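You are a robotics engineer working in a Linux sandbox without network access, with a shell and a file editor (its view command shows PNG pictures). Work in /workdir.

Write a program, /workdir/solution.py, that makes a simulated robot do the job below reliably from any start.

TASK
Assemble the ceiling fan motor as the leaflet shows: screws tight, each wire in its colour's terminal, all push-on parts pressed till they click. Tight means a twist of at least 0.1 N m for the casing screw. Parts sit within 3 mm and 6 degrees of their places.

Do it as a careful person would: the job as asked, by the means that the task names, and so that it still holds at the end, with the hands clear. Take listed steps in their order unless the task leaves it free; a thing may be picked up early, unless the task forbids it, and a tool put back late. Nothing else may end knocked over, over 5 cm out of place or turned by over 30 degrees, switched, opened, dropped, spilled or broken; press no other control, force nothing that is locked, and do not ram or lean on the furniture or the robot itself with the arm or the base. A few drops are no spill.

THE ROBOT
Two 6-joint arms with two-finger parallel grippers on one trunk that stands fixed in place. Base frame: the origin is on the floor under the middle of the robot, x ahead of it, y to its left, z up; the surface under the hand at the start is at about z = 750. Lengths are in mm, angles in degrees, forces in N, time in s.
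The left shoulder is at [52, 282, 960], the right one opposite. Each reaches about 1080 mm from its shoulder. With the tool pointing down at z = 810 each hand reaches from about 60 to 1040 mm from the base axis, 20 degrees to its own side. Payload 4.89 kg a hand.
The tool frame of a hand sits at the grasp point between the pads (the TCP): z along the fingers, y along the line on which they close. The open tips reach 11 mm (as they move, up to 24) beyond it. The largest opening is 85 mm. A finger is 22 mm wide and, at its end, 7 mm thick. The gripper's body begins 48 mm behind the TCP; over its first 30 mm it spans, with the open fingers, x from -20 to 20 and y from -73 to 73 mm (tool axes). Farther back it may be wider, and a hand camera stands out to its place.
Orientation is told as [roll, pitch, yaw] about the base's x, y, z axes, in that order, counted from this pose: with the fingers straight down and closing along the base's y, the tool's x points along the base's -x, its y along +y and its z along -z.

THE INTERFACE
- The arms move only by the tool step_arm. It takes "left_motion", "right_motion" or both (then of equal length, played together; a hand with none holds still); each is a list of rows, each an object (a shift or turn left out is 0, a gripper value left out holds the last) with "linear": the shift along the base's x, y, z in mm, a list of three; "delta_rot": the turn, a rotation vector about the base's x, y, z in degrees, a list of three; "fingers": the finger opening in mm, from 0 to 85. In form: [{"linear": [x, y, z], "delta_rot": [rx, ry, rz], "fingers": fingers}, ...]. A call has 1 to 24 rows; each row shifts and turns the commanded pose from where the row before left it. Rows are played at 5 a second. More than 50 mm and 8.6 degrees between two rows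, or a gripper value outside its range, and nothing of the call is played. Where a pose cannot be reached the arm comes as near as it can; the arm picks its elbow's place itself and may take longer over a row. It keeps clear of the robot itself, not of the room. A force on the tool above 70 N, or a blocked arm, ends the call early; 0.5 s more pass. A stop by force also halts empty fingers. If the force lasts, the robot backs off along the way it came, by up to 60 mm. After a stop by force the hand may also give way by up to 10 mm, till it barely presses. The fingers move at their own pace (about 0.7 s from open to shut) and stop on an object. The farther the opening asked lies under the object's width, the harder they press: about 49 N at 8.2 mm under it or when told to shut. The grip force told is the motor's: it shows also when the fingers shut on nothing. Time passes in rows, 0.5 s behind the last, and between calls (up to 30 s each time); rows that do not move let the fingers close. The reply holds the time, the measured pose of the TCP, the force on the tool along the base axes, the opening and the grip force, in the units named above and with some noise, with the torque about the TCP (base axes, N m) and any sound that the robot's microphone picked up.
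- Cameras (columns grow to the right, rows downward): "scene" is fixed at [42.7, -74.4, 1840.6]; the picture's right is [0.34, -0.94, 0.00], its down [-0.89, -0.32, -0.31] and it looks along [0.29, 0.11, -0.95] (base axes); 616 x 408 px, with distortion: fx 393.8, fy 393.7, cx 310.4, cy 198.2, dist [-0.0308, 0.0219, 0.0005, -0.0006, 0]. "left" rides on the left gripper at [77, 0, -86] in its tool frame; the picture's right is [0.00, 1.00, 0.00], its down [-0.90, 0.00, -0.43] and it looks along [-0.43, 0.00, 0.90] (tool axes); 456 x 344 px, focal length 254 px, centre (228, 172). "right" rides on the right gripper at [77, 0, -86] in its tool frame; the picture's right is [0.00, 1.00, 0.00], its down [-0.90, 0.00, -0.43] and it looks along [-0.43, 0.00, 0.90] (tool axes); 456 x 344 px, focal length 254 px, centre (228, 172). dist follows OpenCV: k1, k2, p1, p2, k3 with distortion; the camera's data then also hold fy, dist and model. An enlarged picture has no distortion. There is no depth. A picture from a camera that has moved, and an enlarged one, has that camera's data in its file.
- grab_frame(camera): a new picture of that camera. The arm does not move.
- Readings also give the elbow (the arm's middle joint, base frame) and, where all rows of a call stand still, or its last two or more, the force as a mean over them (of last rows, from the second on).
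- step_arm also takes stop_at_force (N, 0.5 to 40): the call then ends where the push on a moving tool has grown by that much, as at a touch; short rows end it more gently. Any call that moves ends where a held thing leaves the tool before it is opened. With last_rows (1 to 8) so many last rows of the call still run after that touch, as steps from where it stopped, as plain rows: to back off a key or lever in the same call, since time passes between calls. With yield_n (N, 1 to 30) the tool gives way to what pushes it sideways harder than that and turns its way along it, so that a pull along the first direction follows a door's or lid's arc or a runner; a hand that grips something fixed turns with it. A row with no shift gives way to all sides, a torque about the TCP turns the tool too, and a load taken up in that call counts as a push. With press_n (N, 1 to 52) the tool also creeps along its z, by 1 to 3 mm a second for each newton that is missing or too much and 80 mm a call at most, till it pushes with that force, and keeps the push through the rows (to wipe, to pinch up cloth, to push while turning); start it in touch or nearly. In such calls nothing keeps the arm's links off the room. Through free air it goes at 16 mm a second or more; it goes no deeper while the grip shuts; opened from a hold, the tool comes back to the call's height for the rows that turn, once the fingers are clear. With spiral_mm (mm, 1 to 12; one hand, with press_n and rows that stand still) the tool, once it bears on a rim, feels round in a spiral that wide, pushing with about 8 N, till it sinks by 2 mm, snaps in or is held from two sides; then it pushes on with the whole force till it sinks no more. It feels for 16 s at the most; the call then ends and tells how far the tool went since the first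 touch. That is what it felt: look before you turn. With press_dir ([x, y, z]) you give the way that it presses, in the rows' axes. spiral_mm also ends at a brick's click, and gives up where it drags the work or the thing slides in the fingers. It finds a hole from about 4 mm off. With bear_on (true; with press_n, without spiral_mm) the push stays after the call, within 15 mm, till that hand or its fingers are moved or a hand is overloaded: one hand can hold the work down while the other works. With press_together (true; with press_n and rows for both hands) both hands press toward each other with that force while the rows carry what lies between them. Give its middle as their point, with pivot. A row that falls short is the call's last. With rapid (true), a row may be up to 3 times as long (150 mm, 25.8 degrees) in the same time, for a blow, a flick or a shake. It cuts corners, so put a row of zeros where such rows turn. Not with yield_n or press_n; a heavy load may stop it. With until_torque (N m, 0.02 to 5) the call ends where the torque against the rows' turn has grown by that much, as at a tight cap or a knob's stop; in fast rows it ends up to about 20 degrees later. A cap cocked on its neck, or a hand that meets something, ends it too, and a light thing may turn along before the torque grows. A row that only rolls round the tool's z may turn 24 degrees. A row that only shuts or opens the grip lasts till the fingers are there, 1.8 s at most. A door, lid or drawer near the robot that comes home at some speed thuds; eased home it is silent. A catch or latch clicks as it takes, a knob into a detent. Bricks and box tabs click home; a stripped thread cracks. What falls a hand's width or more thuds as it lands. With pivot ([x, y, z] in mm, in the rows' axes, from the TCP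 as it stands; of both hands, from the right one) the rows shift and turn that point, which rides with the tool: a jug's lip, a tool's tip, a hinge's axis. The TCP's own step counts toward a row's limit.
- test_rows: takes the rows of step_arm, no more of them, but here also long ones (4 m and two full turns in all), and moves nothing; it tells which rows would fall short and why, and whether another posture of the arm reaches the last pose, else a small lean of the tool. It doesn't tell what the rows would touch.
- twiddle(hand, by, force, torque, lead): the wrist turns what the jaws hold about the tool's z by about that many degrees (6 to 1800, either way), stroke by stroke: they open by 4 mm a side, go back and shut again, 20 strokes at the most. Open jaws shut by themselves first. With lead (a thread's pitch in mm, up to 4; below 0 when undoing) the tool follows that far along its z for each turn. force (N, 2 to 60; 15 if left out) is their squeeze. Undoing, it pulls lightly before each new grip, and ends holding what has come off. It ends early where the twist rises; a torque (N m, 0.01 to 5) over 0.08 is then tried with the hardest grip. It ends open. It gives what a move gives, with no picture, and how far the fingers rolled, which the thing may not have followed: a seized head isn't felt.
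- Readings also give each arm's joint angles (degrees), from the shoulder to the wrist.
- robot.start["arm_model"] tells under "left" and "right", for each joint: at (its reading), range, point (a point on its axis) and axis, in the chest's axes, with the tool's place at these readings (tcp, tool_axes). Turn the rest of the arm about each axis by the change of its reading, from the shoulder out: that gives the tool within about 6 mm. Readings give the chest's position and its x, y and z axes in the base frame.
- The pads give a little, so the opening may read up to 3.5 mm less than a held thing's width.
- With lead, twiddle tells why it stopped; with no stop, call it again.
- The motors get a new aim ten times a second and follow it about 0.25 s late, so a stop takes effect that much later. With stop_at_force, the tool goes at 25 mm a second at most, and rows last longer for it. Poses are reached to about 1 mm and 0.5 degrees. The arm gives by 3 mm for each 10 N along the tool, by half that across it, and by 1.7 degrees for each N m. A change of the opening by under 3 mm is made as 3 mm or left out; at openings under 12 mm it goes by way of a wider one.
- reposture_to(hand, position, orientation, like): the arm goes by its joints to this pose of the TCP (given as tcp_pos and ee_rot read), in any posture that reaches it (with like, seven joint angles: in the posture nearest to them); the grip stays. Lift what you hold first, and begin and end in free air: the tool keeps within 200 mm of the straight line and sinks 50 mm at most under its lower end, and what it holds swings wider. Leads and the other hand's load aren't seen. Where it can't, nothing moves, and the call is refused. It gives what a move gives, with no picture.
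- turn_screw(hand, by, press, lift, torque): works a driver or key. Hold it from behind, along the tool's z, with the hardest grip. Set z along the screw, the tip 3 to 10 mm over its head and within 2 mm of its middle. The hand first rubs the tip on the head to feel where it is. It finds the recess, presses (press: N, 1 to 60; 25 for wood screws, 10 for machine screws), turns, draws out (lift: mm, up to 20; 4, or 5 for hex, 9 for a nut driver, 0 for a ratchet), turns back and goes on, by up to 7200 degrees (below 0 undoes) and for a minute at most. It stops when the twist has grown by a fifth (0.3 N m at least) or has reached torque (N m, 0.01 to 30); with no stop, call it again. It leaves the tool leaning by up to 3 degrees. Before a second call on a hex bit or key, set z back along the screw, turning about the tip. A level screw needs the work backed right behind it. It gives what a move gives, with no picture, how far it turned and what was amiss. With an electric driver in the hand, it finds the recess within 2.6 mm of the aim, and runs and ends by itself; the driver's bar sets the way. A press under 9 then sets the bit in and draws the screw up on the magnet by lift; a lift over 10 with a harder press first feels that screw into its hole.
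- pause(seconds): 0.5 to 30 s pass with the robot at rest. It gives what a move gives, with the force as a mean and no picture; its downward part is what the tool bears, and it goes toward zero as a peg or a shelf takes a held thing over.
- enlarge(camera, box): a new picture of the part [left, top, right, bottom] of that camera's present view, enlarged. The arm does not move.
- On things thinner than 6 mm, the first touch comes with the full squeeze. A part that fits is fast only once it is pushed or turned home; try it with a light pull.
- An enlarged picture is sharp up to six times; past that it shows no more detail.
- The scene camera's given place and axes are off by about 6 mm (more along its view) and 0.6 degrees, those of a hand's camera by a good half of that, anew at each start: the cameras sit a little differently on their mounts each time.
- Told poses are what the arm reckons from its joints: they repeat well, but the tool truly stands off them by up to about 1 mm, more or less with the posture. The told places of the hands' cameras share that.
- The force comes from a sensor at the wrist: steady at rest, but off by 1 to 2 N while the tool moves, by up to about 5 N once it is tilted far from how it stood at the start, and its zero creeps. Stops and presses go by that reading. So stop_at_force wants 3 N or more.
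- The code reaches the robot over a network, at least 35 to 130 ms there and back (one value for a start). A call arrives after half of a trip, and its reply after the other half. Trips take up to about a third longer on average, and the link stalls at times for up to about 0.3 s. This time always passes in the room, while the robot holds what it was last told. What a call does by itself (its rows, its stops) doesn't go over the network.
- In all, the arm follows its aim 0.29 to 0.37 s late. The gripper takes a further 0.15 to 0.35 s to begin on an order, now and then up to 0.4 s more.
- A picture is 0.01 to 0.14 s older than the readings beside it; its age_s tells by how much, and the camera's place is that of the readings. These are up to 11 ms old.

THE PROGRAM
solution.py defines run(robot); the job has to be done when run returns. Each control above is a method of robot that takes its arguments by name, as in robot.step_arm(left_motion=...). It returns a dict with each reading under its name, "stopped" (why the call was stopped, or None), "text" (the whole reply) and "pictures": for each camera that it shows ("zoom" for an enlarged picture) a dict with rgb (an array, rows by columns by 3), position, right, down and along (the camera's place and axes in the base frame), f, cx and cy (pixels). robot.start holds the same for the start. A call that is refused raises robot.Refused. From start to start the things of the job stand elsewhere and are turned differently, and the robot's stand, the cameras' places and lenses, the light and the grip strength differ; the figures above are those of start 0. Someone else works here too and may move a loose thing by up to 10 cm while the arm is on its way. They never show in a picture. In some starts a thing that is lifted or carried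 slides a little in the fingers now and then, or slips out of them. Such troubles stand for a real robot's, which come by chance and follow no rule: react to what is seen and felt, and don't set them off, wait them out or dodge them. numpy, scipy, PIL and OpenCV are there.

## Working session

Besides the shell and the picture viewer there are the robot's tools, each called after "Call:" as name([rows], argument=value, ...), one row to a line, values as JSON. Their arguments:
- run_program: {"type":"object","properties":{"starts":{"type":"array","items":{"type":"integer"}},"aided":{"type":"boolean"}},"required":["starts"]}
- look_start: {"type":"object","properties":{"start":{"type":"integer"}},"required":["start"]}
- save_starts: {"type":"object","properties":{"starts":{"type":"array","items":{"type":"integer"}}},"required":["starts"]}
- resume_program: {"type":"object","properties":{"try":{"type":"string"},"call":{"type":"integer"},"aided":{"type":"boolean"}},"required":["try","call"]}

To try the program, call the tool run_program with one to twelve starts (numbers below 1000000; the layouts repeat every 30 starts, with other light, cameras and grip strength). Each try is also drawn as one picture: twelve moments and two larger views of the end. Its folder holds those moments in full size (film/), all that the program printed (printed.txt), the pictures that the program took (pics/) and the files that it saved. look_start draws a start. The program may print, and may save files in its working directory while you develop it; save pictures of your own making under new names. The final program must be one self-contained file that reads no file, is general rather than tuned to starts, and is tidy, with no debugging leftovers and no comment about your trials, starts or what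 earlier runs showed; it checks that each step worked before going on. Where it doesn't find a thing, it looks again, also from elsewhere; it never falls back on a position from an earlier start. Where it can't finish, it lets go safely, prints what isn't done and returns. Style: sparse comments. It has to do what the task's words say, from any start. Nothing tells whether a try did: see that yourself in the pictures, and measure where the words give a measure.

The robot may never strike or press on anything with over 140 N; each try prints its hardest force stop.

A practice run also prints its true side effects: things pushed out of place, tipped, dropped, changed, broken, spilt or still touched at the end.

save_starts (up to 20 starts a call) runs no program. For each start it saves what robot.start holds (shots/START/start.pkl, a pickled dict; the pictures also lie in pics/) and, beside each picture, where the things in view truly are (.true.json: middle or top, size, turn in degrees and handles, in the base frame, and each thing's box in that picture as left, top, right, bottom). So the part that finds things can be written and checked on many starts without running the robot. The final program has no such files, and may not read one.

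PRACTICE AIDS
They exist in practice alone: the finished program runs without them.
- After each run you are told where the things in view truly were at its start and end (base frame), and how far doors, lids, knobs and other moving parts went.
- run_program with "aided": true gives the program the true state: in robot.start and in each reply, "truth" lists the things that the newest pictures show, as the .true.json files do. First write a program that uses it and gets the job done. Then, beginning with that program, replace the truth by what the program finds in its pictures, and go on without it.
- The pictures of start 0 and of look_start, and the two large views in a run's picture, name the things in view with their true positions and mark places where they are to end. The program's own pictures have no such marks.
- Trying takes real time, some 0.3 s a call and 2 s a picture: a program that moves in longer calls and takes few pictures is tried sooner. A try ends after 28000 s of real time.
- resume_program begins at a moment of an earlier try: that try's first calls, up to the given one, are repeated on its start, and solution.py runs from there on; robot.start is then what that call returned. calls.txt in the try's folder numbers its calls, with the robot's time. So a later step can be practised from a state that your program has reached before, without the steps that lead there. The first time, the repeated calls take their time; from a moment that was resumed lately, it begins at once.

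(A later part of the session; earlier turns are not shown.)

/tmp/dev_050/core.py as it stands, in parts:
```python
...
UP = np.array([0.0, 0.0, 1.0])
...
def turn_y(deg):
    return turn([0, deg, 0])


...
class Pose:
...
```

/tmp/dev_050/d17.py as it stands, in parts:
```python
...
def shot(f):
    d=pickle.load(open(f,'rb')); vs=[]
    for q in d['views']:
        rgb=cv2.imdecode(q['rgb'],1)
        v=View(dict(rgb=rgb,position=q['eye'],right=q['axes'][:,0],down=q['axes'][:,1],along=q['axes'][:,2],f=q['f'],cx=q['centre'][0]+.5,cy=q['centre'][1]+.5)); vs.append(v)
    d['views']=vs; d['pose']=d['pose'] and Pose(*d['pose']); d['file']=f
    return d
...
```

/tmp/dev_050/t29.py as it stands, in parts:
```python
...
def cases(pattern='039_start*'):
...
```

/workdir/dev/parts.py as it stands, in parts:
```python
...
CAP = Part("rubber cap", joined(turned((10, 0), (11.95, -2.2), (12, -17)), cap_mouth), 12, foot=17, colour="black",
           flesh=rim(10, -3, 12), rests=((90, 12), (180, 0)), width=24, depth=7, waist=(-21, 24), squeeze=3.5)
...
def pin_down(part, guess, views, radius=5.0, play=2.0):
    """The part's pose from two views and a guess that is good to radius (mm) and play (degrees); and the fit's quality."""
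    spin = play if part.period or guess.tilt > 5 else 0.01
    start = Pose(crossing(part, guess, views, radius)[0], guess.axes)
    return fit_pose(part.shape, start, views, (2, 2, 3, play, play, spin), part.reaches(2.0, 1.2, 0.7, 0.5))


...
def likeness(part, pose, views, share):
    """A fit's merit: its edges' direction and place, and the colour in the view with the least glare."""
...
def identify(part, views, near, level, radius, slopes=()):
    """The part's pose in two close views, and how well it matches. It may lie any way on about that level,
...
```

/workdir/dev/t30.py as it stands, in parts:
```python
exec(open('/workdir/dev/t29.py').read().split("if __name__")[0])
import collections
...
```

```bash
cd /workdir && cat dev/dbg.py dev/x6.py dev/x13.py dev/x10.py dev/build.py dev/final.py dev/t29.py dev/sub.py dev/mv.py dev/pv.py dev/ll.sh
```

```text
import pickle, time, base64, zlib
LOG = open('log.txt', 'w', buffering=1)
SPY = None
def fmt(x):
    if isinstance(x, Pose): return f"<{x.at[0]:.1f},{x.at[1]:.1f},{x.at[2]:.1f} t{x.tilt:.1f} b{bearing(x.axis):.0f} y{x.yaw:.1f}>"
    if isinstance(x, np.ndarray): return '[' + ','.join(f'{v:.1f}' for v in x.ravel()) + ']'
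    if isinstance(x, (float, np.floating)): return f'{x:.2f}'
    if isinstance(x, (list, tuple)): return '(' + ' '.join(fmt(v) for v in x) + ')'
    return str(x)
def note(*a, views=(), part=None, pose=None, trace=False):
    if trace: import traceback; LOG.write(traceback.format_exc())
    LOG.write(f'#{SPY.n} t{SPY.t:.0f} ' + ' '.join(fmt(x) for x in a) + '\n')
    pose = pose or next((x for x in a[::-1] if isinstance(x, Pose)), None)
    ims = []
    for v in views:
        im = np.clip(v.rgb, 0, 255).astype(np.uint8).copy()
        if part is not None and pose is not None:
            for u, w in v.project(pose.edges(part.shape(pose.local(v.eye)))[:, :3]):
                x, y = int(round(u)), int(round(w))
                if 0 <= x < im.shape[1] - 1 and 0 <= y < im.shape[0] - 1: im[y:y + 2, x:x + 2] = (0, 255, 0)
        cv2.putText(im, f'{SPY.n} {a[0]}', (3, 14), 0, 0.5, (255, 255, 0), 1)
        ims.append(im)
    for i, im in enumerate(ims): cv2.imwrite(f'v{SPY.n:04d}_{i}.jpg', im[..., ::-1])
    if views:
        pickle.dump(dict(what=a[0], part=part and part.name, pose=pose and (pose.at, pose.axes), truth=SPY.truth, views=[dict(rgb=cv2.imencode('.png', v.rgb.astype(np.uint8))[1], eye=v.eye, axes=v.axes, f=v.f, centre=v.centre) for v in views]), open(f'd{SPY.n:04d}.pkl', 'wb'))
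        key = part and {'red bearing': 'red-sealed', 'blue bearing': 'blue-sealed', 'upper casing': 'upper', 'screw': 'casing screw', 'rubber cap': 'shaft cap', 'shaft': 'stator', 'screw hole': 'lower', 'screw head': 'casing screw', 'bit': 'driver', 'casing rim': 'lower', 'bearing seat': 'lower'}.get(part.name, part.name)
        for t in SPY.truth:
            if key and key in t['name']: LOG.write(f"   truth {t['name']} {t['centre']} z{t['foot_top_z']} tilt {t['tilt']} yaw {t['yaw']}\n".replace(', ', ',').replace('.0', ''))
class Spy:
    def __init__(s, robot, n=0):
        global SPY
        SPY = s; s.robot = robot; s.start = robot.start; s.Refused = robot.Refused; s.truth = []; s.n = n; s.t = 0
    def __getattr__(s, name):
        def f(**k):
            r = getattr(s.robot, name)(**k); s.n += 1; s.t = r.get('t', s.t)
            if r.get('pictures'): s.truth = r.get('truth', [])
            if name == 'test_rows':
                if 'short' in r['text']: LOG.write(f"  {s.n} test {list(k)[0][0]} {r['text'][:150]}\n")
            elif name not in ('enlarge', 'grab_frame'):
                h = k.get('hand') or ('left' if 'left_motion' in k else 'right')
                rows = k.get(h + '_motion', [])
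                extra = [l[:150] for l in r['text'].split('\n') if not l.startswith(('head pan', 'left_', 'right_', 'left joints', 'right joints', 'chest', 't:'))]
                opts = " ".join(f"{a}={b}" for a, b in k.items() if "motion" not in a and a not in ("hand", "pivot"))
                fin = ''.join(f" f={q['fingers']:.0f}" for q in rows if 'fingers' in q)
                LOG.write(f"  {s.n} {h[0].upper()}{len(rows) or name} {opts}{fin} p{r[h+'_tcp_pos']} r{r[h+'_ee_rot']} F{r[h+'_force']}{'T' + str(r[h+'_ft_torque']) if name == 'turn_screw' else ''} op{r[h+'_opening']} g{r[h+'_gripper_force']:.0f} ".replace(', ', ',') + ' '.join('TOUCH' if 'changed by as much' in e else e for e in extra) + '\n')
            return r
        return f
class _P(pickle.Pickler):
    def persistent_id(s, o):
        if isinstance(o, Part): return 'P' + o.name
        if isinstance(o, Link): return 'L'
    def reducer_override(s, o):
        return NotImplemented
def plain(o):
    if isinstance(o, Part): return ('Part', o.name)
    if isinstance(o, Link): return ('Link',)
    if isinstance(o, np.ndarray): return ('arr', o.tolist())
    if isinstance(o, (np.floating, np.integer, np.bool_)): return o.item()
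    if isinstance(o, dict): return ('dict', [(plain(k), plain(v)) for k, v in o.items()])
    if isinstance(o, (list, tuple)): return ('list', [plain(v) for v in o])
    if hasattr(o, '__dict__'):
        if id(o) in SEEN: return ('ref', SEEN[id(o)])
        SEEN[id(o)] = len(SEEN)
        return ('obj', type(o).__name__, SEEN[id(o)], plain(vars(o)))
    return o
def unplain(o, link):
    if not isinstance(o, tuple): return o
    if o[0] == 'Part': return next(p for p in PARTS + [SHAFT_TOP, LOWER_CASING, SCREW_HOLE] if p.name == o[1])
    if o[0] == 'Link': return link
    if o[0] == 'arr': return np.array(o[1], float)
    if o[0] == 'dict': return {unplain(k, link): unplain(v, link) for k, v in o[1]}
    if o[0] == 'list': return [unplain(v, link) for v in o[1]]
    if o[0] == 'ref': return SEEN[o[1]]
    x = SEEN[o[2]] = object.__new__(globals()[o[1]]); x.__dict__.update(unplain(o[3], link)); return x
SEEN = {}
def checkpoint(job, tag):
    SEEN.clear(); open(f'state{SPY.n:04d}.txt', 'w').write(repr((SPY.n, plain(job), SPY.t, tag)))
def restore(robot, state):
    SEEN.clear(); return unplain(state[1], Link(Spy(robot, state[0])))
def HOOK(*a): pass


def run(robot):
    import traceback
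    key = next((k for k in STATES if robot.start['t'] > 1 and abs(STATES[k][2] - robot.start['t']) < 1.5), None)
    j, first = (restore(robot, STATES[key]), STATES[key][3]) if key else (Fitter(Spy(robot)), 0)
    if not hasattr(j, 'turned'): j.turned = dict.fromkeys(SCREW_YAWS, 0.0)
    try:
        for i, (name, step, *arguments) in list(enumerate(j.steps()))[first:]:
            if i in SKIP.get(which(robot) if not key else key, ()): continue
            note('STEP', i, name); step(*arguments); checkpoint(j, i + 1)
        note('DONE')
    except Exception as e:
        note('FAILED', repr(e), trace=not isinstance(e, Stuck)); print('FAILED', i, name, repr(e))
        for arm in j.arms: note('view', views=[arm.picture()])
    j.withdraw()
SKIP = {}


def run(robot):
    j = Fitter(Spy(robot))
    j.settle_in(); checkpoint(j, 1)
    try:
        j.persist(j.hold_upright, SCREW if which(robot) == 28 else CAP, tries=2)
    except Exception as e:
        note('FAILED', repr(e), trace=not isinstance(e, Stuck))


def run(robot):
    j = Fitter(Spy(robot))
    rng = np.random.default_rng(int(robot.start['pictures']['scene']['rgb'].sum()) + SALT)
    armed = {'step': False, 'now': False}
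    pick0, play0 = Worker.pick, Arm.play
    def pick(self, arm, thing, grasp):
        pick0(self, arm, thing, grasp)
        armed['now'], armed['step'] = armed['step'], False
    def play(self, rows, **options):
        if not (armed['now'] and self.load and len(rows) >= 6):
            return play0(self, rows, **options)
        armed['now'] = False
        k = min(len(rows), int(rng.integers(3, 10)))
        rows = [dict(r) for r in rows[:k]]
        rows[k - 3]['fingers'] = max(13, self.opening + 8)
        note('DROP', self.load.part.name, k)
        play0(self, rows, **options)
        play0(self, [{'fingers': max(13, self.opening + 8)}] + [{}] * 3)
        if self.load.part.depth > 20: play0(self, [{'linear': [0, 0, 15]}] * 2)
        play0(self, [{'fingers': 0}])
        return {'stopped': 'dropped'}
    Worker.pick, Arm.play = pick, play
    steps = j.steps()
    steps[10:13] = [('driver', j.persist, j.hold, DRIVER)]
    for i, (name, step, *arguments) in enumerate(steps):
        try:
            armed['step'] = name != 'putting the screwdriver back' and (name != 'screw' or i == 8)
            note('STEP', i, name); step(*arguments); checkpoint(j, i + 1)
        except Exception as e:
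            note('FAILED', repr(e), trace=not isinstance(e, Stuck)); print('FAILED', i, name, repr(e))
            armed['step'] = armed['now'] = False
            j.withdraw()
            j.link.robot.grab_frame(camera='scene')
            for t in SPY.truth: LOG.write(f"   truth {t['name']} {t['centre']} z{t['foot_top_z']} tilt {t['tilt']} yaw {t['yaw']}\n")
            if name in ('stator', 'upper casing', 'terminal holder'): break
    note('DONE')
    j.withdraw()
SALT = 0
import sys,glob
# build.py test.py [RUN_START:CALL ...]  -> solution.py
src=''.join(open(f'/workdir/dev/{f}.py').read() for f in ('core','parts','arm','setup','bench','work','job','dbg'))
src+='\nSTATES={}\n'
for a in sys.argv[2:]:
    run,call=a.split(':'); r,s=run.split('_'); call,*t=call.split('@')
    src+=f"STATES[{a!r}]=list({open(f'/workdir/runs/{int(r):03d}_start{s}/state{int(call):04d}.txt').read()})\n"
    if t: src+=f"STATES[{a!r}][2]={t[0]}\n"
import pickle
src+='STARTS='+repr({s:pickle.load(open(f'/workdir/shots/{s}/start.pkl','rb'))['left_tcp_pos'] for s in range(30)})+'''
def which(robot): return min(STARTS,key=lambda s:np.linalg.norm(np.subtract(STARTS[s],robot.start['left_tcp_pos'])))
'''
src+=open('/workdir/dev/'+sys.argv[1]).read()
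compile(src,'solution.py','exec')
open('/workdir/solution.py','w').write(src)
import re,ast
src=''.join(open(f'/workdir/dev/{f}.py').read() for f in ('core','parts','arm','setup','bench','work','job','main'))
src=re.sub(r'^ *note\(.*\)\n','',src,flags=re.M)
src=open('/workdir/dev/head.txt').read()+src
assert 'note(' not in src
ast.parse(src)
open('/workdir/solution.py','w').write(src)
print(len(src.split('\n')),'lines; longest',max(map(len,src.split('\n'))))
exec(open('/workdir/dev/d17.py').read())
import time,os
byname={p.name:p for p in PARTS}
KEY={'red bearing': 'red-sealed', 'blue bearing': 'blue-sealed', 'upper casing': 'upper', 'screw': 'casing screw', 'rubber cap': 'shaft cap'}
def aim(v):
    c=[unit(x.on_level(np.array(x.rgb.shape[1::-1])/2,700)-x.eye) for x in v]
    N=[np.eye(3)-np.outer(a,a) for a in c]; return np.linalg.solve(sum(N),sum(a@x.eye for a,x in zip(N,v)))
def cases(pattern='039_start*'):
    for lg in sorted(glob.glob(f'/workdir/runs/{pattern}/log.txt')):
        seen={}
        for l in open(lg):
            m=re.match(r'#(\d+) t\d+ inspect ([a-z ]+) (left|right) <.*> ([-\d.]+)',l)
            if m: seen.setdefault(int(m[1]),[m[2]]).append(float(m[4]))
        for n,(name,*scores) in seen.items():
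            f=lg[:-7]+f'd{n:04d}.pkl'; d=shot(f); part=byname[name]; near=aim(d['views'])
            ts=[t for t in d['truth'] if KEY.get(name,name) in t['name']]
            v=d['views'][0]
            off=lambda t: np.linalg.norm(np.cross(np.array(t['centre'])-v.eye,unit(near-v.eye)))
            t=min(ts,key=off) if ts else None
            yield dict(f=f,name=name,scores=scores,near=near,truth=t,off=t and off(t),pose=(d['pose'].at,d['pose'].axes))
if __name__=='__main__':
    C=list(cases()); pickle.dump(C,open('/tmp/cases.pkl','wb'))
    for c in C:
        part=byname[c['name']]; t=c['truth']; p=Pose(*c['pose']); mid=Thing(part,p).middle
        there=t and c['off']<20+.25*part.extent
        acc=c['scores'][-1]>part.sure+.04*(len(c['scores'])>1)
        err=t and np.linalg.norm(mid-t['centre'])
        if there and (not acc or len(c['scores'])>1 or err>4+7*(part is HOLDER) or abs(p.tilt-t['tilt'])>8) or (acc and not there):
            print(c['f'][23:-4],c['name'],c['scores'],'ACC' if acc else 'rej','off',t and round(c['off']),'err',t and round(err),round(p.tilt),t and (t['centre'],t['tilt']))
    print(len(C))
def sub(f, *pairs):
    s=open(f'/workdir/dev/{f}.py').read()
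    for a,b in zip(pairs[::2],pairs[1::2]):
        assert s.count(a)==1,(f,a,s.count(a))
        s=s.replace(a,b)
    open(f'/workdir/dev/{f}.py','w').write(s)
def anysub(*pairs):
    for a,b in zip(pairs[::2],pairs[1::2]):
        fs=[f for f in ('core','parts','arm','setup','bench','work','job','main') if a in open(f'/workdir/dev/{f}.py').read()]
        assert len(fs)==1,(a,fs)
        sub(fs[0],a,b)
import sys,glob
from PIL import Image
# mv.py RUN scale cols start:call ...
r=int(sys.argv[1]); sc=float(sys.argv[2]); cols=int(sys.argv[3]); ims=[]
for a in sys.argv[4:]:
    s,c=a.split(':'); ims+=[Image.open(f) for f in sorted(glob.glob(f'/workdir/runs/{r:03d}_start{s}/v{int(c):04d}_*.jpg'))]
w,h=int(457*sc),int(345*sc)
M=Image.new('RGB',(w*cols,h*((len(ims)+cols-1)//cols)))
for k,i in enumerate(ims): M.paste(i.resize((w,h),Image.LANCZOS),((k%cols)*w,(k//cols)*h))
M.save('/workdir/m.png')
import sys,glob,os
from PIL import Image,ImageDraw
# pv.py RUN_START scale cols first last : the run's own pictures
r,s=sys.argv[1].split('_'); sc=float(sys.argv[2]); cols=int(sys.argv[3]); a,b=map(int,sys.argv[4:6])
fs=sorted((int(os.path.basename(f).split('_')[0]),f) for f in glob.glob(f'/workdir/runs/{int(r):03d}_start{s}/pics/*.png'))
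fs=[x for x in fs if a<=x[0]<=b]
w,h=int(457*sc),int(345*sc)
M=Image.new('RGB',(w*cols,h*((len(fs)+cols-1)//cols)))
for k,(n,f) in enumerate(fs):
    i=Image.open(f).convert('RGB').resize((w,h),Image.LANCZOS); ImageDraw.Draw(i).text((2,2),str(n),fill=(255,0,255)); M.paste(i,((k%cols)*w,(k//cols)*h))
M.save('/workdir/m.png'); print(len(fs),M.size)
#!/bin/bash
# ll.sh RUN_START first last [width]: log slice
d=$(printf "/workdir/runs/%03d_start%s" ${1%_*} ${1#*_})
awk -v a=$2 -v b=$3 '{n=$1; sub("#","",n); if (n ~ /^[0-9]+$/) cur=n+0; if (cur>=a && cur<=b) print}' $d/log.txt | grep -v CHECKPOINT | cut -c1-${4:-170}
```

```bash
cd /workdir && cat dev/d17.py; cat > dev/t35.py <<'EOF'
__name__='x'
exec(open('/workdir/dev/t29.py').read())
from multiprocessing import Pool
C=[c for p in ('048_start*','038_start*','036_start*') for c in cases(p) if c['name']=='rubber cap']
print(len(C))
for c in C:
    d=shot(c['f']); p0=Pose(*c['pose'])
    t=time.time()
    pose,score=identify(CAP,d['views'],c['near']+8*UP,762,12+0.1*(2.1*17+28))
    inv=replace(CAP,rests=())
    pi,sh=pin_down(CAP,Pose(p0.at-17*UP,turn_y(180)),d['views'],2,8)
    print(c['f'][14:],c['scores'],'new',round(score,2),'tilt',round(pose.tilt),'was',round(p0.tilt),'d',(pose.at-p0.at).round(1),'inverted',round(likeness(CAP,pi,d['views'],sh),2),round(time.time()-t,1))
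EOF
timeout 560 python3 dev/t35.py
```

```text
# survey views of a run: loads pics + state
import pickle,glob,cv2,sys,json
exec(open('/workdir/dev/util.py').read())
for f in ('core','parts','arm','setup','bench'): exec(open(f'/workdir/dev/{f}.py').read())
def runpics(run,s):
    d=f'/workdir/runs/{run:03d}_start{s}'; out=[]
    for f in sorted(glob.glob(d+'/pics/*.png'),key=lambda f:int(f.split('/')[-1].split('_')[0])):
        if f.split('/')[-1].startswith('000'): continue
        p=json.load(open(f[:-4]+'.json')); p['file']=f; out.append(p)
    return out
exec(open('/workdir/dev/dbg.py').read().replace("open('log.txt', 'w', buffering=1)","None"))
class Fitter: pass
def state(run,s,i=0):
    f=sorted(glob.glob(f'/workdir/runs/{run:03d}_start{s}/state*.txt'))[i]
    SEEN.clear(); return unplain(eval(open(f).read())[1],None)
def survey(run,s):
    j=state(run,s); P=runpics(run,s); views=[]
    for i,p in enumerate(P[:40]):
        if round(p['f'])==254 and i>0 and round(P[i+1]['f'])>400 and len(views)<12:
            arm=j.left if 'left' in p['file'] else j.right
            for q in P[i:i+3]:
                q['rgb']=np.array(Image.open(q['file']).convert('RGB')); views.append(View(q,arm.mount,arm.offset))
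    return j,views
def shot(f):
    d=pickle.load(open(f,'rb')); vs=[]
    for q in d['views']:
        rgb=cv2.imdecode(q['rgb'],1)
        v=View(dict(rgb=rgb,position=q['eye'],right=q['axes'][:,0],down=q['axes'][:,1],along=q['axes'][:,2],f=q['f'],cx=q['centre'][0]+.5,cy=q['centre'][1]+.5)); vs.append(v)
    d['views']=vs; d['pose']=d['pose'] and Pose(*d['pose']); d['file']=f
    return d
def shots(pattern,what,part):
    import re,os
    for lg in sorted(glob.glob(f'/workdir/runs/{pattern}/log.txt')):
        for l in open(lg):
            m=re.match(rf'#(\d+) t\d+ ({what}) ({part})',l)
            f=m and os.path.dirname(lg)+f'/d{int(m[1]):04d}.pkl'
            if m and os.path.exists(f): yield shot(f)
def draw(view,shape,pose,im=None):
    im=np.clip(view.rgb,0,255).astype(np.uint8).copy() if im is None else im
    for u,w in view.project(pose.edges(shape(pose.local(view.eye)))[:,:3]):
        x,y=int(round(u)),int(round(w))
        if 0<=x<im.shape[1]-1 and 0<=y<im.shape[0]-1: im[y:y+2,x:x+2]=(0,255,0)
    return im
def sheet(ims,cols=4,sc=1.0):
    w,h=int(457*sc),int(345*sc); M=Image.new('RGB',(w*cols,h*((len(ims)+cols-1)//cols)))
    for k,i in enumerate(ims): M.paste(Image.fromarray(i).resize((w,h),Image.LANCZOS),((k%cols)*w,(k//cols)*h))
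    M.save('/workdir/m.png')
30
048_start180/d0951.pkl [0.88] new 0.88 tilt 1 was 1 d [-0.  0. -0.] inverted 0.46 1.1
048_start182/d0859.pkl [0.68] new 0.68 tilt 3 was 3 d [ 0.  0. -0.] inverted 0.4 1.1
048_start183/d0942.pkl [0.81] new 0.81 tilt 2 was 1 d [ 0.   0.  -0.2] inverted 0.44 1.1
048_start184/d0969.pkl [0.89] new 0.89 tilt 1 was 1 d [-0.  0. -0.] inverted 0.51 1.1
048_start187/d0903.pkl [0.9] new 0.91 tilt 1 was 1 d [ 0. -0. -0.] inverted 0.49 1.1
048_start188/d0934.pkl [0.9] new 0.9 tilt 1 was 1 d [ 0. -0. -0.] inverted 0.52 1.1
048_start189/d0899.pkl [0.87] new 0.87 tilt 1 was 1 d [ 0. -0. -0.] inverted 0.5 1.1
048_start190/d1058.pkl [0.73] new 0.73 tilt 2 was 2 d [-0. -0.  0.] inverted 0.38 1.2
048_start191/d0878.pkl [0.72] new 0.72 tilt 2 was 2 d [-0. -0. -0.] inverted 0.44 1.2
048_start192/d0959.pkl [0.86] new 0.86 tilt 1 was 1 d [-0.  0.  0.] inverted 0.48 1.1
048_start197/d1021.pkl [0.91] new 0.91 tilt 1 was 1 d [ 0. -0. -0.] inverted 0.47 1.1
048_start199/d0944.pkl [0.88] new 0.88 tilt 1 was 1 d [-0. -0.  0.] inverted 0.48 1.1
048_start199/d0964.pkl [0.88] new 0.88 tilt 1 was 1 d [ 0. -0. -0.] inverted 0.48 1.2
048_start199/d0984.pkl [0.06, 0.06] new 0.05 tilt 89 was 89 d [ -2.3 -16.8 -34.2] inverted 0.01 1.2
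048_start199/d0993.pkl [0.79] new 0.79 tilt 2 was 2 d [ 0.  0. -0.] inverted 0.45 1.2
038_start121/d1107.pkl [0.8] new 0.8 tilt 2 was 2 d [-0. -0. -0.] inverted 0.45 1.2
038_start125/d0892.pkl [0.71] new 0.7 tilt 2 was 2 d [ 0. -0.  0.] inverted 0.41 1.2
038_start125/d0917.pkl [0.94] new 0.94 tilt 1 was 1 d [-0. -0.  0.] inverted 0.49 1.1
038_start126/d0905.pkl [0.88] new 0.88 tilt 1 was 1 d [-0. -0.  0.] inverted 0.45 1.1
038_start133/d1248.pkl [0.91] new 0.91 tilt 1 was 1 d [ 0. -0. -0.] inverted 0.49 1.1
038_start133/d1268.pkl [0.9] new 0.9 tilt 2 was 2 d [ 0.  0. -0.] inverted 0.47 1.1
038_start134/d0901.pkl [0.86] new 0.86 tilt 1 was 1 d [ 0. -0.  0.] inverted 0.47 1.1
038_start135/d0984.pkl [0.9] new 0.9 tilt 1 was 1 d [ 0. -0. -0.] inverted 0.5 1.1
038_start136/d0961.pkl [0.87] new 0.87 tilt 1 was 1 d [-0.  0. -0.] inverted 0.44 1.1
038_start138/d0980.pkl [0.71] new 0.71 tilt 2 was 2 d [ 0. -0.  0.] inverted 0.5 1.1
036_start44/d0963.pkl [0.87] new 0.87 tilt 1 was 1 d [-0.  0.  0.] inverted 0.46 1.1
036_start47/d1017.pkl [0.89] new 0.89 tilt 1 was 1 d [0. 0. 0.] inverted 0.46 1.1
036_start48/d0949.pkl [0.87] new 0.87 tilt 1 was 1 d [0. 0. 0.] inverted 0.45 1.1
036_start49/d0917.pkl [0.89] new 0.88 tilt 1 was 1 d [-0. -0.  0.] inverted 0.51 1.1
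036_start61/d1021.pkl [0.87] new 0.87 tilt 1 was 1 d [-0.  0.  0.] inverted 0.46 1.1
```

```bash
cd /workdir && cat dev/t34.py; python3 dev/t34.py | head -60; python3 dev/build.py x13.py
```

```text
import json,glob,numpy as np,collections,re
NOM={'lower fan casing':(0,0),'fan job board':(-20,0),'stop collar':(-150,150),'red-sealed bearing':(-150,345),'red wire tail':(10,-330)}
for s in range(30):
    T={}
    for f in glob.glob(f'shots/{s}/pics/*.true.json'):
        d=json.load(open(f)); d=d if isinstance(d,list) else d.get('things',d)
        for t in d: T[(t['name'],tuple(t['centre']))]=t
    c=[np.subtract(t['centre'][:2],NOM[t['name']]) for t in T.values() if t['name'] in NOM]
    c=np.append(c[0],0)
    o=[]
    for t in T.values():
        n=t['name']; r=(np.array(t['centre'])-c).astype(int).tolist()
        if n=='fan leaflet': o.insert(0,f"LEAF{r[:2]} y{t['yaw']:.0f}")
        elif n in('rubber shaft cap','running capacitor') or (n.split()[-1] in('holder','tail','bearing','collar','rotor','casing','stator') and t['tilt']>12) or (n=='casing screw' and not 65<t['tilt']<95): o.append(f"{n.split()[-1]}{r} t{t['tilt']:.0f}")
    print(s,c[:2].astype(int),' '.join(o).replace(', ',','))
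0 [464 110] LEAF[324,13] y-80 capacitor[-169,-364,775] t90 cap[137,-389,770] t0
1 [414  10] LEAF[316,25] y-101 capacitor[-202,-339,775] t91 cap[135,-78,770] t0
2 [464  10] capacitor[-200,-311,775] t90 cap[154,-384,770] t0
3 [564 -40] capacitor[-183,-399,775] t90 cap[160,-351,770] t0
4 [514  60] capacitor[-167,-390,775] t90 cap[102,-383,770] t0
5 [564  60] capacitor[-193,-388,776] t90 cap[103,-347,770] t0
6 [414 -40] capacitor[-194,-322,775] t90 cap[132,-335,770] t0
7 [464  60] capacitor[-178,-378,776] t90 cap[103,-383,770] t0
8 [464  10] LEAF[321,-49] y-79 capacitor[-120,-316,775] t90 cap[136,-370,770] t0
9 [564  10] screw[-209,108,760] t31 capacitor[-167,-383,775] t90 cap[138,-344,770] t0
10 [414 -40] LEAF[309,-6] y-98 capacitor[-182,-350,775] t90 cap[138,-363,770] t0
11 [564 -40] capacitor[-129,-311,775] t90 cap[161,-324,770] t0
12 [464 -40] capacitor[-188,-319,776] t90 cap[147,-68,770] t0
13 [514 110] capacitor[-174,-316,775] t90 cap[131,-338,770] t0
14 [414 -40] capacitor[-75,-359,776] t90 cap[138,-325,770] t0
15 [464 110] LEAF[303,16] y-90 capacitor[-196,-323,775] t90 cap[123,-65,770] t0
16 [564  10] capacitor[-183,-382,775] t90 cap[125,-100,770] t0
17 [414  10] LEAF[307,-2] y-89 capacitor[-173,-339,776] t90 cap[108,-416,770] t0
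18 [414  10] LEAF[321,31] y-87 capacitor[-128,-356,776] t90 cap[163,-317,770] t0
19 [514  10] holder[-210,-49,770] t25 capacitor[-171,-343,775] t90 cap[152,-344,770] t0
20 [564  10] capacitor[-116,-340,775] t90 cap[179,-265,763] t35
21 [564  10] capacitor[-195,-318,776] t90 cap[201,-237,758] t180
22 [514  60] screw[-211,39,760] t31 holder[-215,-33,768] t24 capacitor[-181,-389,775] t90 cap[149,-373,770] t0
23 [414  10] capacitor[-183,-350,775] t90 cap[158,-352,770] t0
24 [564  10] capacitor[-170,-332,775] t90 cap[133,-378,770] t0
25 [464 110] capacitor[-193,-324,775] t91 cap[109,-386,770] t0
26 [514 -40] capacitor[-166,-334,776] t90 cap[207,-333,758] t180
27 [464  10] capacitor[-193,-347,775] t90 cap[160,-374,770] t0
28 [414 -40] LEAF[310,37] y-93 capacitor[-150,-330,785] t0 cap[114,-374,770] t0
29 [464 -40] capacitor[-192,-344,775] t91 cap[134,-327,770] t0
```

Call:
run_program(starts=[21,26,28], aided=true)

```text
start 21: the program ran to its end; ended at 195 s after 109 calls; force stops 0; side effects: fan boot is still touched; picture: runs/053_start21/film.png
truly, at the start (base frame, mm): fan rotor middle [624.0, -205.0, 773.0], turned -90.0 degrees; wound stator middle [454.0, -195.0, 828.0], turned -70.0 degrees; brass spacer middle [388.0, 210.0, 770.0], turned -7.0 degrees; upper fan casing middle [618.0, 272.0, 784.0], turned -85.0 degrees; stop collar middle [414.0, 160.0, 775.0], turned -90.0 degrees; red-sealed bearing middle [414.0, 355.0, 775.0], turned -90.0 degrees; blue-sealed bearing middle [414.0, 285.0, 775.0], turned -90.0 degrees; casing screw middle [433.0, 122.0, 766.0], turned 168.0 degrees; nylon terminal holder middle [403.0, -58.0, 771.0], turned -78.0 degrees; running capacitor middle [369.0, -308.0, 776.0], turned -178.0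 degrees; red wire tail middle [574.0, -320.0, 798.0], turned -90.0 degrees; rubber shaft cap middle [765.0, -227.0, 758.0], turned -56.0 degrees; red screwdriver middle [529.0, -395.0, 777.0], turned -180.0 degrees; lower fan casing middle [564.0, 10.0, 777.0], turned -90.0 degrees; fan job board middle [544.0, 10.0, 763.0], turned -90.0 degrees; new armature middle [619.0, -710.0, 828.0], turned -90.0 degrees
truly, at the end (base frame, mm): fan rotor middle [624.0, -205.0, 773.0], turned -90.0 degrees; wound stator middle [454.0, -195.0, 828.0], turned -70.0 degrees; brass spacer middle [388.0, 210.0, 770.0], turned -7.0 degrees; upper fan casing middle [618.0, 272.0, 784.0], turned -85.0 degrees; stop collar middle [414.0, 160.0, 775.0], turned -90.0 degrees; red-sealed bearing middle [414.0, 355.0, 775.0], turned -90.0 degrees; blue-sealed bearing middle [414.0, 285.0, 775.0], turned -90.0 degrees; casing screw middle [433.0, 122.0, 766.0], turned 168.0 degrees; casing screw middle [350.0, 30.0, 754.0], turned 17.0 degrees; casing screw middle [351.0, 103.0, 754.0], turned 169.0 degrees; nylon terminal holder middle [403.0, -58.0, 771.0], turned -78.0 degrees; running capacitor middle [369.0, -308.0, 776.0], turned -178.0 degrees; rubber shaft cap middle [484.0, 156.0, 896.0], turned -25.0 degrees; lower fan casing middle [564.0, 10.0, 777.0], turned -90.0 degrees; fan job board middle [544.0, 10.0, 763.0], turned -90.0 degrees; fan leaflet middle [846.0, 44.0, 883.0], turned -91.0 degrees

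start 26: the program ran to its end; ended at 174 s after 105 calls; force stops 0; side effects: fan boot is still touched; picture: runs/053_start26/film.png
truly, at the start (base frame, mm): fan rotor middle [574.0, -255.0, 773.0], turned -90.0 degrees; wound stator middle [340.0, -275.0, 825.0], turned -167.0 degrees; brass spacer middle [333.0, 360.0, 770.0], turned 147.0 degrees; upper fan casing middle [539.0, 235.0, 784.0], turned -65.0 degrees; stop collar middle [364.0, 110.0, 775.0], turned -90.0 degrees; red-sealed bearing middle [364.0, 305.0, 775.0], turned -90.0 degrees; blue-sealed bearing middle [364.0, 235.0, 775.0], turned -90.0 degrees; casing screw middle [298.0, -84.0, 754.0], turned -116.0 degrees; casing screw middle [315.0, 106.0, 766.0], turned 142.0 degrees; casing screw middle [474.0, -304.0, 766.0], turned -39.0 degrees; nylon terminal holder middle [353.0, -108.0, 771.0], turned -78.0 degrees; running capacitor middle [348.0, -374.0, 776.0], turned 41.0 degrees; red wire tail middle [524.0, -370.0, 798.0], turned -90.0 degrees; blue wire tail middle [434.0, -370.0, 798.0], turned -90.0 degrees; black wire tail middle [479.0, -370.0, 798.0], turned -90.0 degrees; rubber shaft cap middle [721.0, -373.0, 758.0], turned -136.0 degrees
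truly, at the end (base frame, mm): fan rotor middle [574.0, -255.0, 773.0], turned -90.0 degrees; wound stator middle [340.0, -275.0, 825.0], turned -167.0 degrees; brass spacer middle [333.0, 360.0, 770.0], turned 147.0 degrees; upper fan casing middle [539.0, 235.0, 784.0], turned -65.0 degrees; stop collar middle [364.0, 110.0, 775.0], turned -90.0 degrees; red-sealed bearing middle [364.0, 305.0, 775.0], turned -90.0 degrees; blue-sealed bearing middle [364.0, 235.0, 775.0], turned -90.0 degrees; casing screw middle [298.0, -84.0, 754.0], turned -116.0 degrees; casing screw middle [315.0, 106.0, 766.0], turned 142.0 degrees; casing screw middle [474.0, -304.0, 766.0], turned -39.0 degrees; nylon terminal holder middle [353.0, -108.0, 771.0], turned -78.0 degrees; running capacitor middle [348.0, -374.0, 776.0], turned 41.0 degrees; red wire tail middle [524.0, -370.0, 798.0], turned -90.0 degrees; blue wire tail middle [434.0, -370.0, 798.0], turned -90.0 degrees; black wire tail middle [479.0, -370.0, 798.0], turned -90.0 degrees; rubber shaft cap middle [454.0, -186.0, 896.0], turned -125.0 degrees

start 28: the program ran to its end; ended at 252 s after 148 calls; force stops 0; side effects: fan screw is still touched; picture: runs/053_start28/film.png
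truly, at the start (base frame, mm): fan rotor middle [474.0, -255.0, 773.0], turned -90.0 degrees; wound stator middle [239.0, -274.0, 824.0], turned 102.0 degrees; brass spacer middle [213.0, 351.0, 770.0], turned -150.0 degrees; upper fan casing middle [439.0, 235.0, 784.0], turned -65.0 degrees; stop collar middle [264.0, 110.0, 775.0], turned -90.0 degrees; red-sealed bearing middle [264.0, 305.0, 775.0], turned -90.0 degrees; blue-sealed bearing middle [264.0, 235.0, 775.0], turned -90.0 degrees; nylon terminal holder middle [253.0, -108.0, 771.0], turned -78.0 degrees; running capacitor middle [264.0, -370.0, 785.0], turned -90.0 degrees; red wire tail middle [424.0, -370.0, 798.0], turned -90.0 degrees; blue wire tail middle [334.0, -370.0, 798.0], turned -90.0 degrees; black wire tail middle [379.0, -370.0, 798.0], turned -90.0 degrees; rubber shaft cap middle [528.0, -414.0, 770.0], turned -79.0 degrees; fan leaflet middle [724.0, -3.0, 883.0], turned -93.0 degrees; lower fan casing middle [414.0, -40.0, 777.0], turned -90.0 degrees; fan job board middle [394.0, -40.0, 763.0], turned -90.0 degrees
truly, at the end (base frame, mm): fan rotor middle [474.0, -255.0, 773.0], turned -90.0 degrees; wound stator middle [239.0, -274.0, 824.0], turned 102.0 degrees; brass spacer middle [213.0, 351.0, 770.0], turned -150.0 degrees; upper fan casing middle [439.0, 235.0, 784.0], turned -65.0 degrees; stop collar middle [264.0, 110.0, 775.0], turned -90.0 degrees; red-sealed bearing middle [264.0, 305.0, 775.0], turned -90.0 degrees; blue-sealed bearing middle [264.0, 235.0, 775.0], turned -90.0 degrees; casing screw middle [200.0, -59.0, 754.0], turned 146.0 degrees; casing screw middle [333.0, 94.0, 894.0], turned 163.0 degrees; casing screw middle [370.0, 78.0, 766.0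], turned 10.0 degrees; nylon terminal holder middle [253.0, -108.0, 771.0], turned -78.0 degrees; running capacitor middle [264.0, -370.0, 785.0], turned -90.0 degrees; red wire tail middle [424.0, -370.0, 798.0], turned -90.0 degrees; blue wire tail middle [334.0, -370.0, 798.0], turned -90.0 degrees; black wire tail middle [379.0, -370.0, 798.0], turned -90.0 degrees; rubber shaft cap middle [528.0, -414.0, 770.0], turned -79.0 degrees
```

```bash
cd /workdir && dev/ll.sh 53_21 70 120 170; echo; grep -E "^#|truth" runs/053_start26/log.txt | tail -12 | cut -c1-170; echo; grep -E "^#" runs/053_start28/log.txt | tail -20 | cut -c1-170
```

```text
  70 R6  f=36 p[740.4,-227.4,843.4] r[0.0,-28.3,-0.2] F[1.0,-0.4,-0.7] op36.7 g0 
  71 R9 stop_at_force=5.0 p[740.2,-227.2,798.7] r[0.0,-28.1,0.3] F[1.3,-0.2,-0.4] op36.7 g0 
  72 R2  p[740.3,-227.3,799.6] r[0.0,-27.7,-0.2] F[0.9,-0.2,-0.2] op36.7 g0 
  73 R2  p[740.2,-227.4,799.5] r[0.0,-28.2,0.3] F[1.2,-0.3,0.1] op36.7 g0 
  74 R13 stop_at_force=4 p[751.7,-227.8,777.0] r[0.0,-28.1,-0.2] F[0.6,-0.4,-0.1] op36.7 g0 
  75 R1  f=20 p[751.8,-227.8,777.4] r[0.0,-27.7,-0.2] F[0.8,-0.3,0.7] op21.6 g4 
  76 R1  p[751.8,-227.8,777.4] r[0.0,-27.7,-0.2] F[0.9,-0.6,1.2] op21.6 g4 
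  77 R5  p[751.5,-227.7,801.4] r[0.0,-27.6,-0.2] F[1.0,-0.3,-0.6] op21.6 g4 
  79 R20  p[492.1,134.3,806.6] r[0.1,54.9,-59.7] F[0.7,-0.4,2.3] op21.6 g4 
  80 R15 stop_at_force=5.0 p[492.6,133.7,785.9] r[0.4,55.0,-59.5] F[1.0,-0.1,1.7] op21.6 g4 TOUCH
  81 R1  p[492.0,133.9,786.0] r[-0.1,54.6,-59.9] F[1.0,-0.1,1.4] op21.6 g5 
  82 R1  f=30 p[492.1,133.8,786.0] r[-0.1,54.6,-59.9] F[1.0,0.0,1.5] op29.5 g0 
  83 R2  p[492.2,133.9,805.4] r[0.0,54.5,-59.9] F[0.5,0.2,1.0] op29.5 g0 
  84 R22  p[429.3,-360.5,1440.5] r[0.0,0.5,-0.2] F[0.6,-0.9,-0.5] op29.5 g0 
  86 L24  f=85 p[551.5,149.0,859.6] r[0.0,0.0,-0.2] F[-0.3,0.5,0.3] op85.2 g0 
  87 L1  p[551.5,149.1,859.7] r[0.0,0.0,-0.2] F[-0.5,0.4,0.5] op85.2 g0 
  89 L6  f=85 p[485.8,149.1,840.9] r[0.0,-0.1,0.3] F[-0.3,0.3,0.4] op85.2 g0 
#90 t153 inspect rubber cap left <478.5,154.9,773.7 t89.6 b120 y110.5> 0.83
   truth rubber shaft cap [483,147,774] z[757,790] tilt 89 yaw -150
#91 t153 pick rubber cap left <489.1,136.8,790.5 t180.0 b0 y120.4> 24 36 1.99
  92 L9  f=36 p[489.3,137.5,818.3] r[0.0,0.1,-59.6] F[-0.4,0.5,0.3] op36.5 g0 
  93 L2  p[489.1,136.5,818.5] r[0.0,0.0,-59.5] F[-0.3,0.7,0.2] op36.5 g0 
  94 L2  p[489.2,136.7,817.6] r[0.0,0.0,-60.0] F[-0.4,0.1,0.0] op36.5 g0 
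  95 L14 stop_at_force=4 p[489.6,136.5,790.9] r[0.0,0.0,-59.5] F[-0.5,0.2,-0.1] op36.5 g0 
  96 L1  f=20 p[489.6,136.5,791.0] r[0.0,0.0,-59.5] F[-0.3,0.1,0.4] op21.6 g4 
  97 L1  p[489.6,136.5,791.0] r[0.0,0.0,-59.5] F[-0.3,0.2,0.2] op21.6 g4 
  98 L5  p[488.9,136.2,815.9] r[0.0,0.0,-59.5] F[-0.6,0.3,-0.6] op21.6 g4 
  99 L22  p[483.4,178.3,899.7] r[0.3,44.7,90.2] F[1.1,0.5,-0.8] op21.6 g4 
#100 t176 in hand rubber cap <21.5,-0.2,17.3 t90.4 b0 y170.3> <21.1,-0.9,18.7 t91.0 b0 y170.1> 0.72
   truth rubber shaft cap [483,157,897] z[879,914] tilt 44 yaw -26
#100 t176 handover <484.3,150.2,901.3 t44.3 b-90 y-100.2> <484.3,138.3,913.4 t135.7 b90 y-180.0>
  101 R16  f=36 p[484.3,123.0,930.0] r[44.3,-0.3,0.1] F[2.4,-0.4,1.5] op36.5 g0 
  102 R2  p[485.1,122.5,929.7] r[44.4,0.1,0.0] F[1.9,0.2,1.4] op36.5 g0 
  103 R2  p[484.0,122.7,929.8] r[44.4,0.1,0.0] F[2.0,0.2,1.4] op36.5 g0 
  104 R12 stop_at_force=5.0 p[484.2,138.5,913.8] r[44.4,0.1,0.0] F[1.7,0.5,1.2] op36.5 g0 
  105 R1  f=20 p[484.1,138.4,914.1] r[44.5,0.1,0.0] F[1.8,0.1,2.8] op22.1 g5 
  106 R1  p[484.1,138.4,914.1] r[44.5,0.1,0.0] F[1.4,0.3,3.1] op22.1 g6 
  107 L1  f=34 p[483.3,178.5,899.8] r[0.3,44.6,90.1] F[1.1,0.8,-0.8] op34.3 g0 
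  108 L5  p[483.1,231.0,953.2] r[0.2,44.6,90.0] F[1.0,1.2,-1.2] op34.3 g0 
  109 L15  p[429.7,359.5,1440.9] r[-0.2,-0.3,0.4] F[-0.6,0.4,-1.0] op34.3 g0 

#62 t65 spot blue wire (([-80.0,-330.0] 0.62))
#62 t65 spot black wire (([-207.0,-21.0] 0.54) ([212.0,-22.0] 0.48))
#62 t65 spot screw (([227.0,-170.0] 0.60) ([-217.0,-29.0] 0.54) ([256.0,-48.0] 0.51) ([243.0,104.0] 0.50) ([-40.0,-265.0] 0.48))
#67 t103 inspect rubber cap right <721.4,-373.4,749.9 t179.1 b-11 y-24.9> 0.88
   truth rubber shaft cap [721,-373,758] z[750,767] tilt 180 yaw -136
#68 t103 pick rubber cap right <707.4,-373.4,778.1 t152.0 b0 y0.0> 24 36 0.00
#86 t135 inspect rubber cap right <448.3,-174.2,773.9 t89.5 b150 y157.8> 0.86
   truth rubber shaft cap [456,-178,774] z[758,790] tilt 89 yaw -118
#87 t135 pick rubber cap right <466.5,-184.6,790.6 t180.0 b0 y150.2> 24 36 0.99
#96 t155 in hand rubber cap <21.5,0.8,16.2 t90.3 b0 y-172.5> <20.8,0.6,17.2 t90.8 b0 y-172.6> 0.67
   truth rubber shaft cap [454,-187,896] z[879,913] tilt 45 yaw -122
#96 t155 handover <454.3,-180.4,900.9 t44.6 b90 y97.1> <454.4,-168.5,913.0 t135.4 b-90 y179.7>

#62 t70 spot upper casing (([26.0,275.0] 0.71) ([-91.0,-204.0] 0.24))
#62 t70 spot stator (([-168.0,-230.0] 0.48))
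#62 t70 spot screwdriver (([-34.0,-403.0] 0.59) ([70.0,-420.0] 0.37))
#62 t70 spot rotor (([61.0,-216.0] 0.98) ([215.0,-99.0] 0.23))
#62 t70 spot stop collar (([-150.0,149.0] 0.96) ([114.0,-376.0] 0.59))
#62 t70 spot capacitor (([-149.0,-330.0] 0.84) ([234.0,-111.0] 0.48))
#62 t70 spot rubber cap (([114.0,-374.0] 0.93) ([246.0,-30.0] 0.53))
#62 t70 spot spacer (([-200.0,391.0] 0.84) ([-159.0,91.0] 0.50))
#62 t70 spot red wire (([10.0,-331.0] 0.57))
#62 t70 spot blue wire (([-81.0,-331.0] 0.65))
#62 t70 spot black wire (([-35.0,-331.0] 0.56) ([226.0,-14.0] 0.49))
#62 t70 spot screw (([-209.0,260.0] 0.79) ([235.0,-96.0] 0.58) ([229.0,165.0] 0.55) ([227.0,-123.0] 0.50) ([246.0,-58.0] 0.48))
#79 t117 inspect screw right <200.8,222.7,758.9 t179.5 b-160 y38.8> 0.90
#84 t128 pick screw right <192.7,222.7,775.3 t180.0 b0 y-179.9> 10.52 22.52 128.87
#105 t169 inspect screw right <354.1,-180.2,771.4 t179.8 b-147 y71.4> 0.83
#106 t169 pick screw right <340.0,-180.2,791.8 t152.0 b0 y0.0> 5.70 17.70 0.00
#127 t208 inspect screw right <357.1,-298.5,765.3 t79.9 b179 y-176.6> 0.85
#128 t208 pick screw right <367.4,-298.7,787.2 t180.0 b0 y179.1> 5.70 17.70 17.97
#139 t233 in hand screw <10.4,0.7,22.4 t100.4 b0 y-175.8> <10.0,-0.2,22.7 t101.1 b0 y-176.0> 0.90
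#139 t233 handover <333.0,94.0,894.6 t44.2 b90 y93.8> <329.0,114.4,915.5 t135.8 b-90 y179.8>
```

```bash
cd /workdir && ls runs/053_start28/pics | grep png | head -60 | tr '\n' ' '; grep -h "spot screw " runs/053_start2*/log.txt | cut -c1-200
```

```text
000_left.png 000_right.png 000_scene.png 003_left.png 006_zoom.png 008_zoom.png 011_zoom.png 014_zoom.png 017_zoom.png 019_zoom.png 021_zoom.png 024_left.png 025_zoom.png 026_zoom.png 028_left.png 029_zoom.png 030_zoom.png 032_left.png 033_zoom.png 034_zoom.png 038_zoom.png 041_zoom.png 043_zoom.png 047_zoom.png 049_zoom.png 052_zoom.png 054_zoom.png 057_right.png 058_zoom.png 059_zoom.png 061_right.png 062_zoom.png 063_zoom.png 065_right.png 066_zoom.png 067_zoom.png 070_zoom.png 072_zoom.png 089_zoom.png 091_zoom.png 121_zoom.png 124_zoom.png 147_zoom.png 149_zoom.png 163_zoom.png #62 t69 spot screw (([209.0,-104.0] 0.56) ([247.0,-117.0] 0.48) ([211.0,-123.0] 0.45) ([-220.0,31.0] 0.45) ([217.0,18.0] 0.44))
#62 t65 spot screw (([227.0,-170.0] 0.60) ([-217.0,-29.0] 0.54) ([256.0,-48.0] 0.51) ([243.0,104.0] 0.50) ([-40.0,-265.0] 0.48))
#62 t70 spot screw (([-209.0,260.0] 0.79) ([235.0,-96.0] 0.58) ([229.0,165.0] 0.55) ([227.0,-123.0] 0.50) ([246.0,-58.0] 0.48))
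```

```bash
cd /workdir && python3 dev/pv.py 53_28 0.9 3 24 34
```

```text
9 (1233, 930)
```

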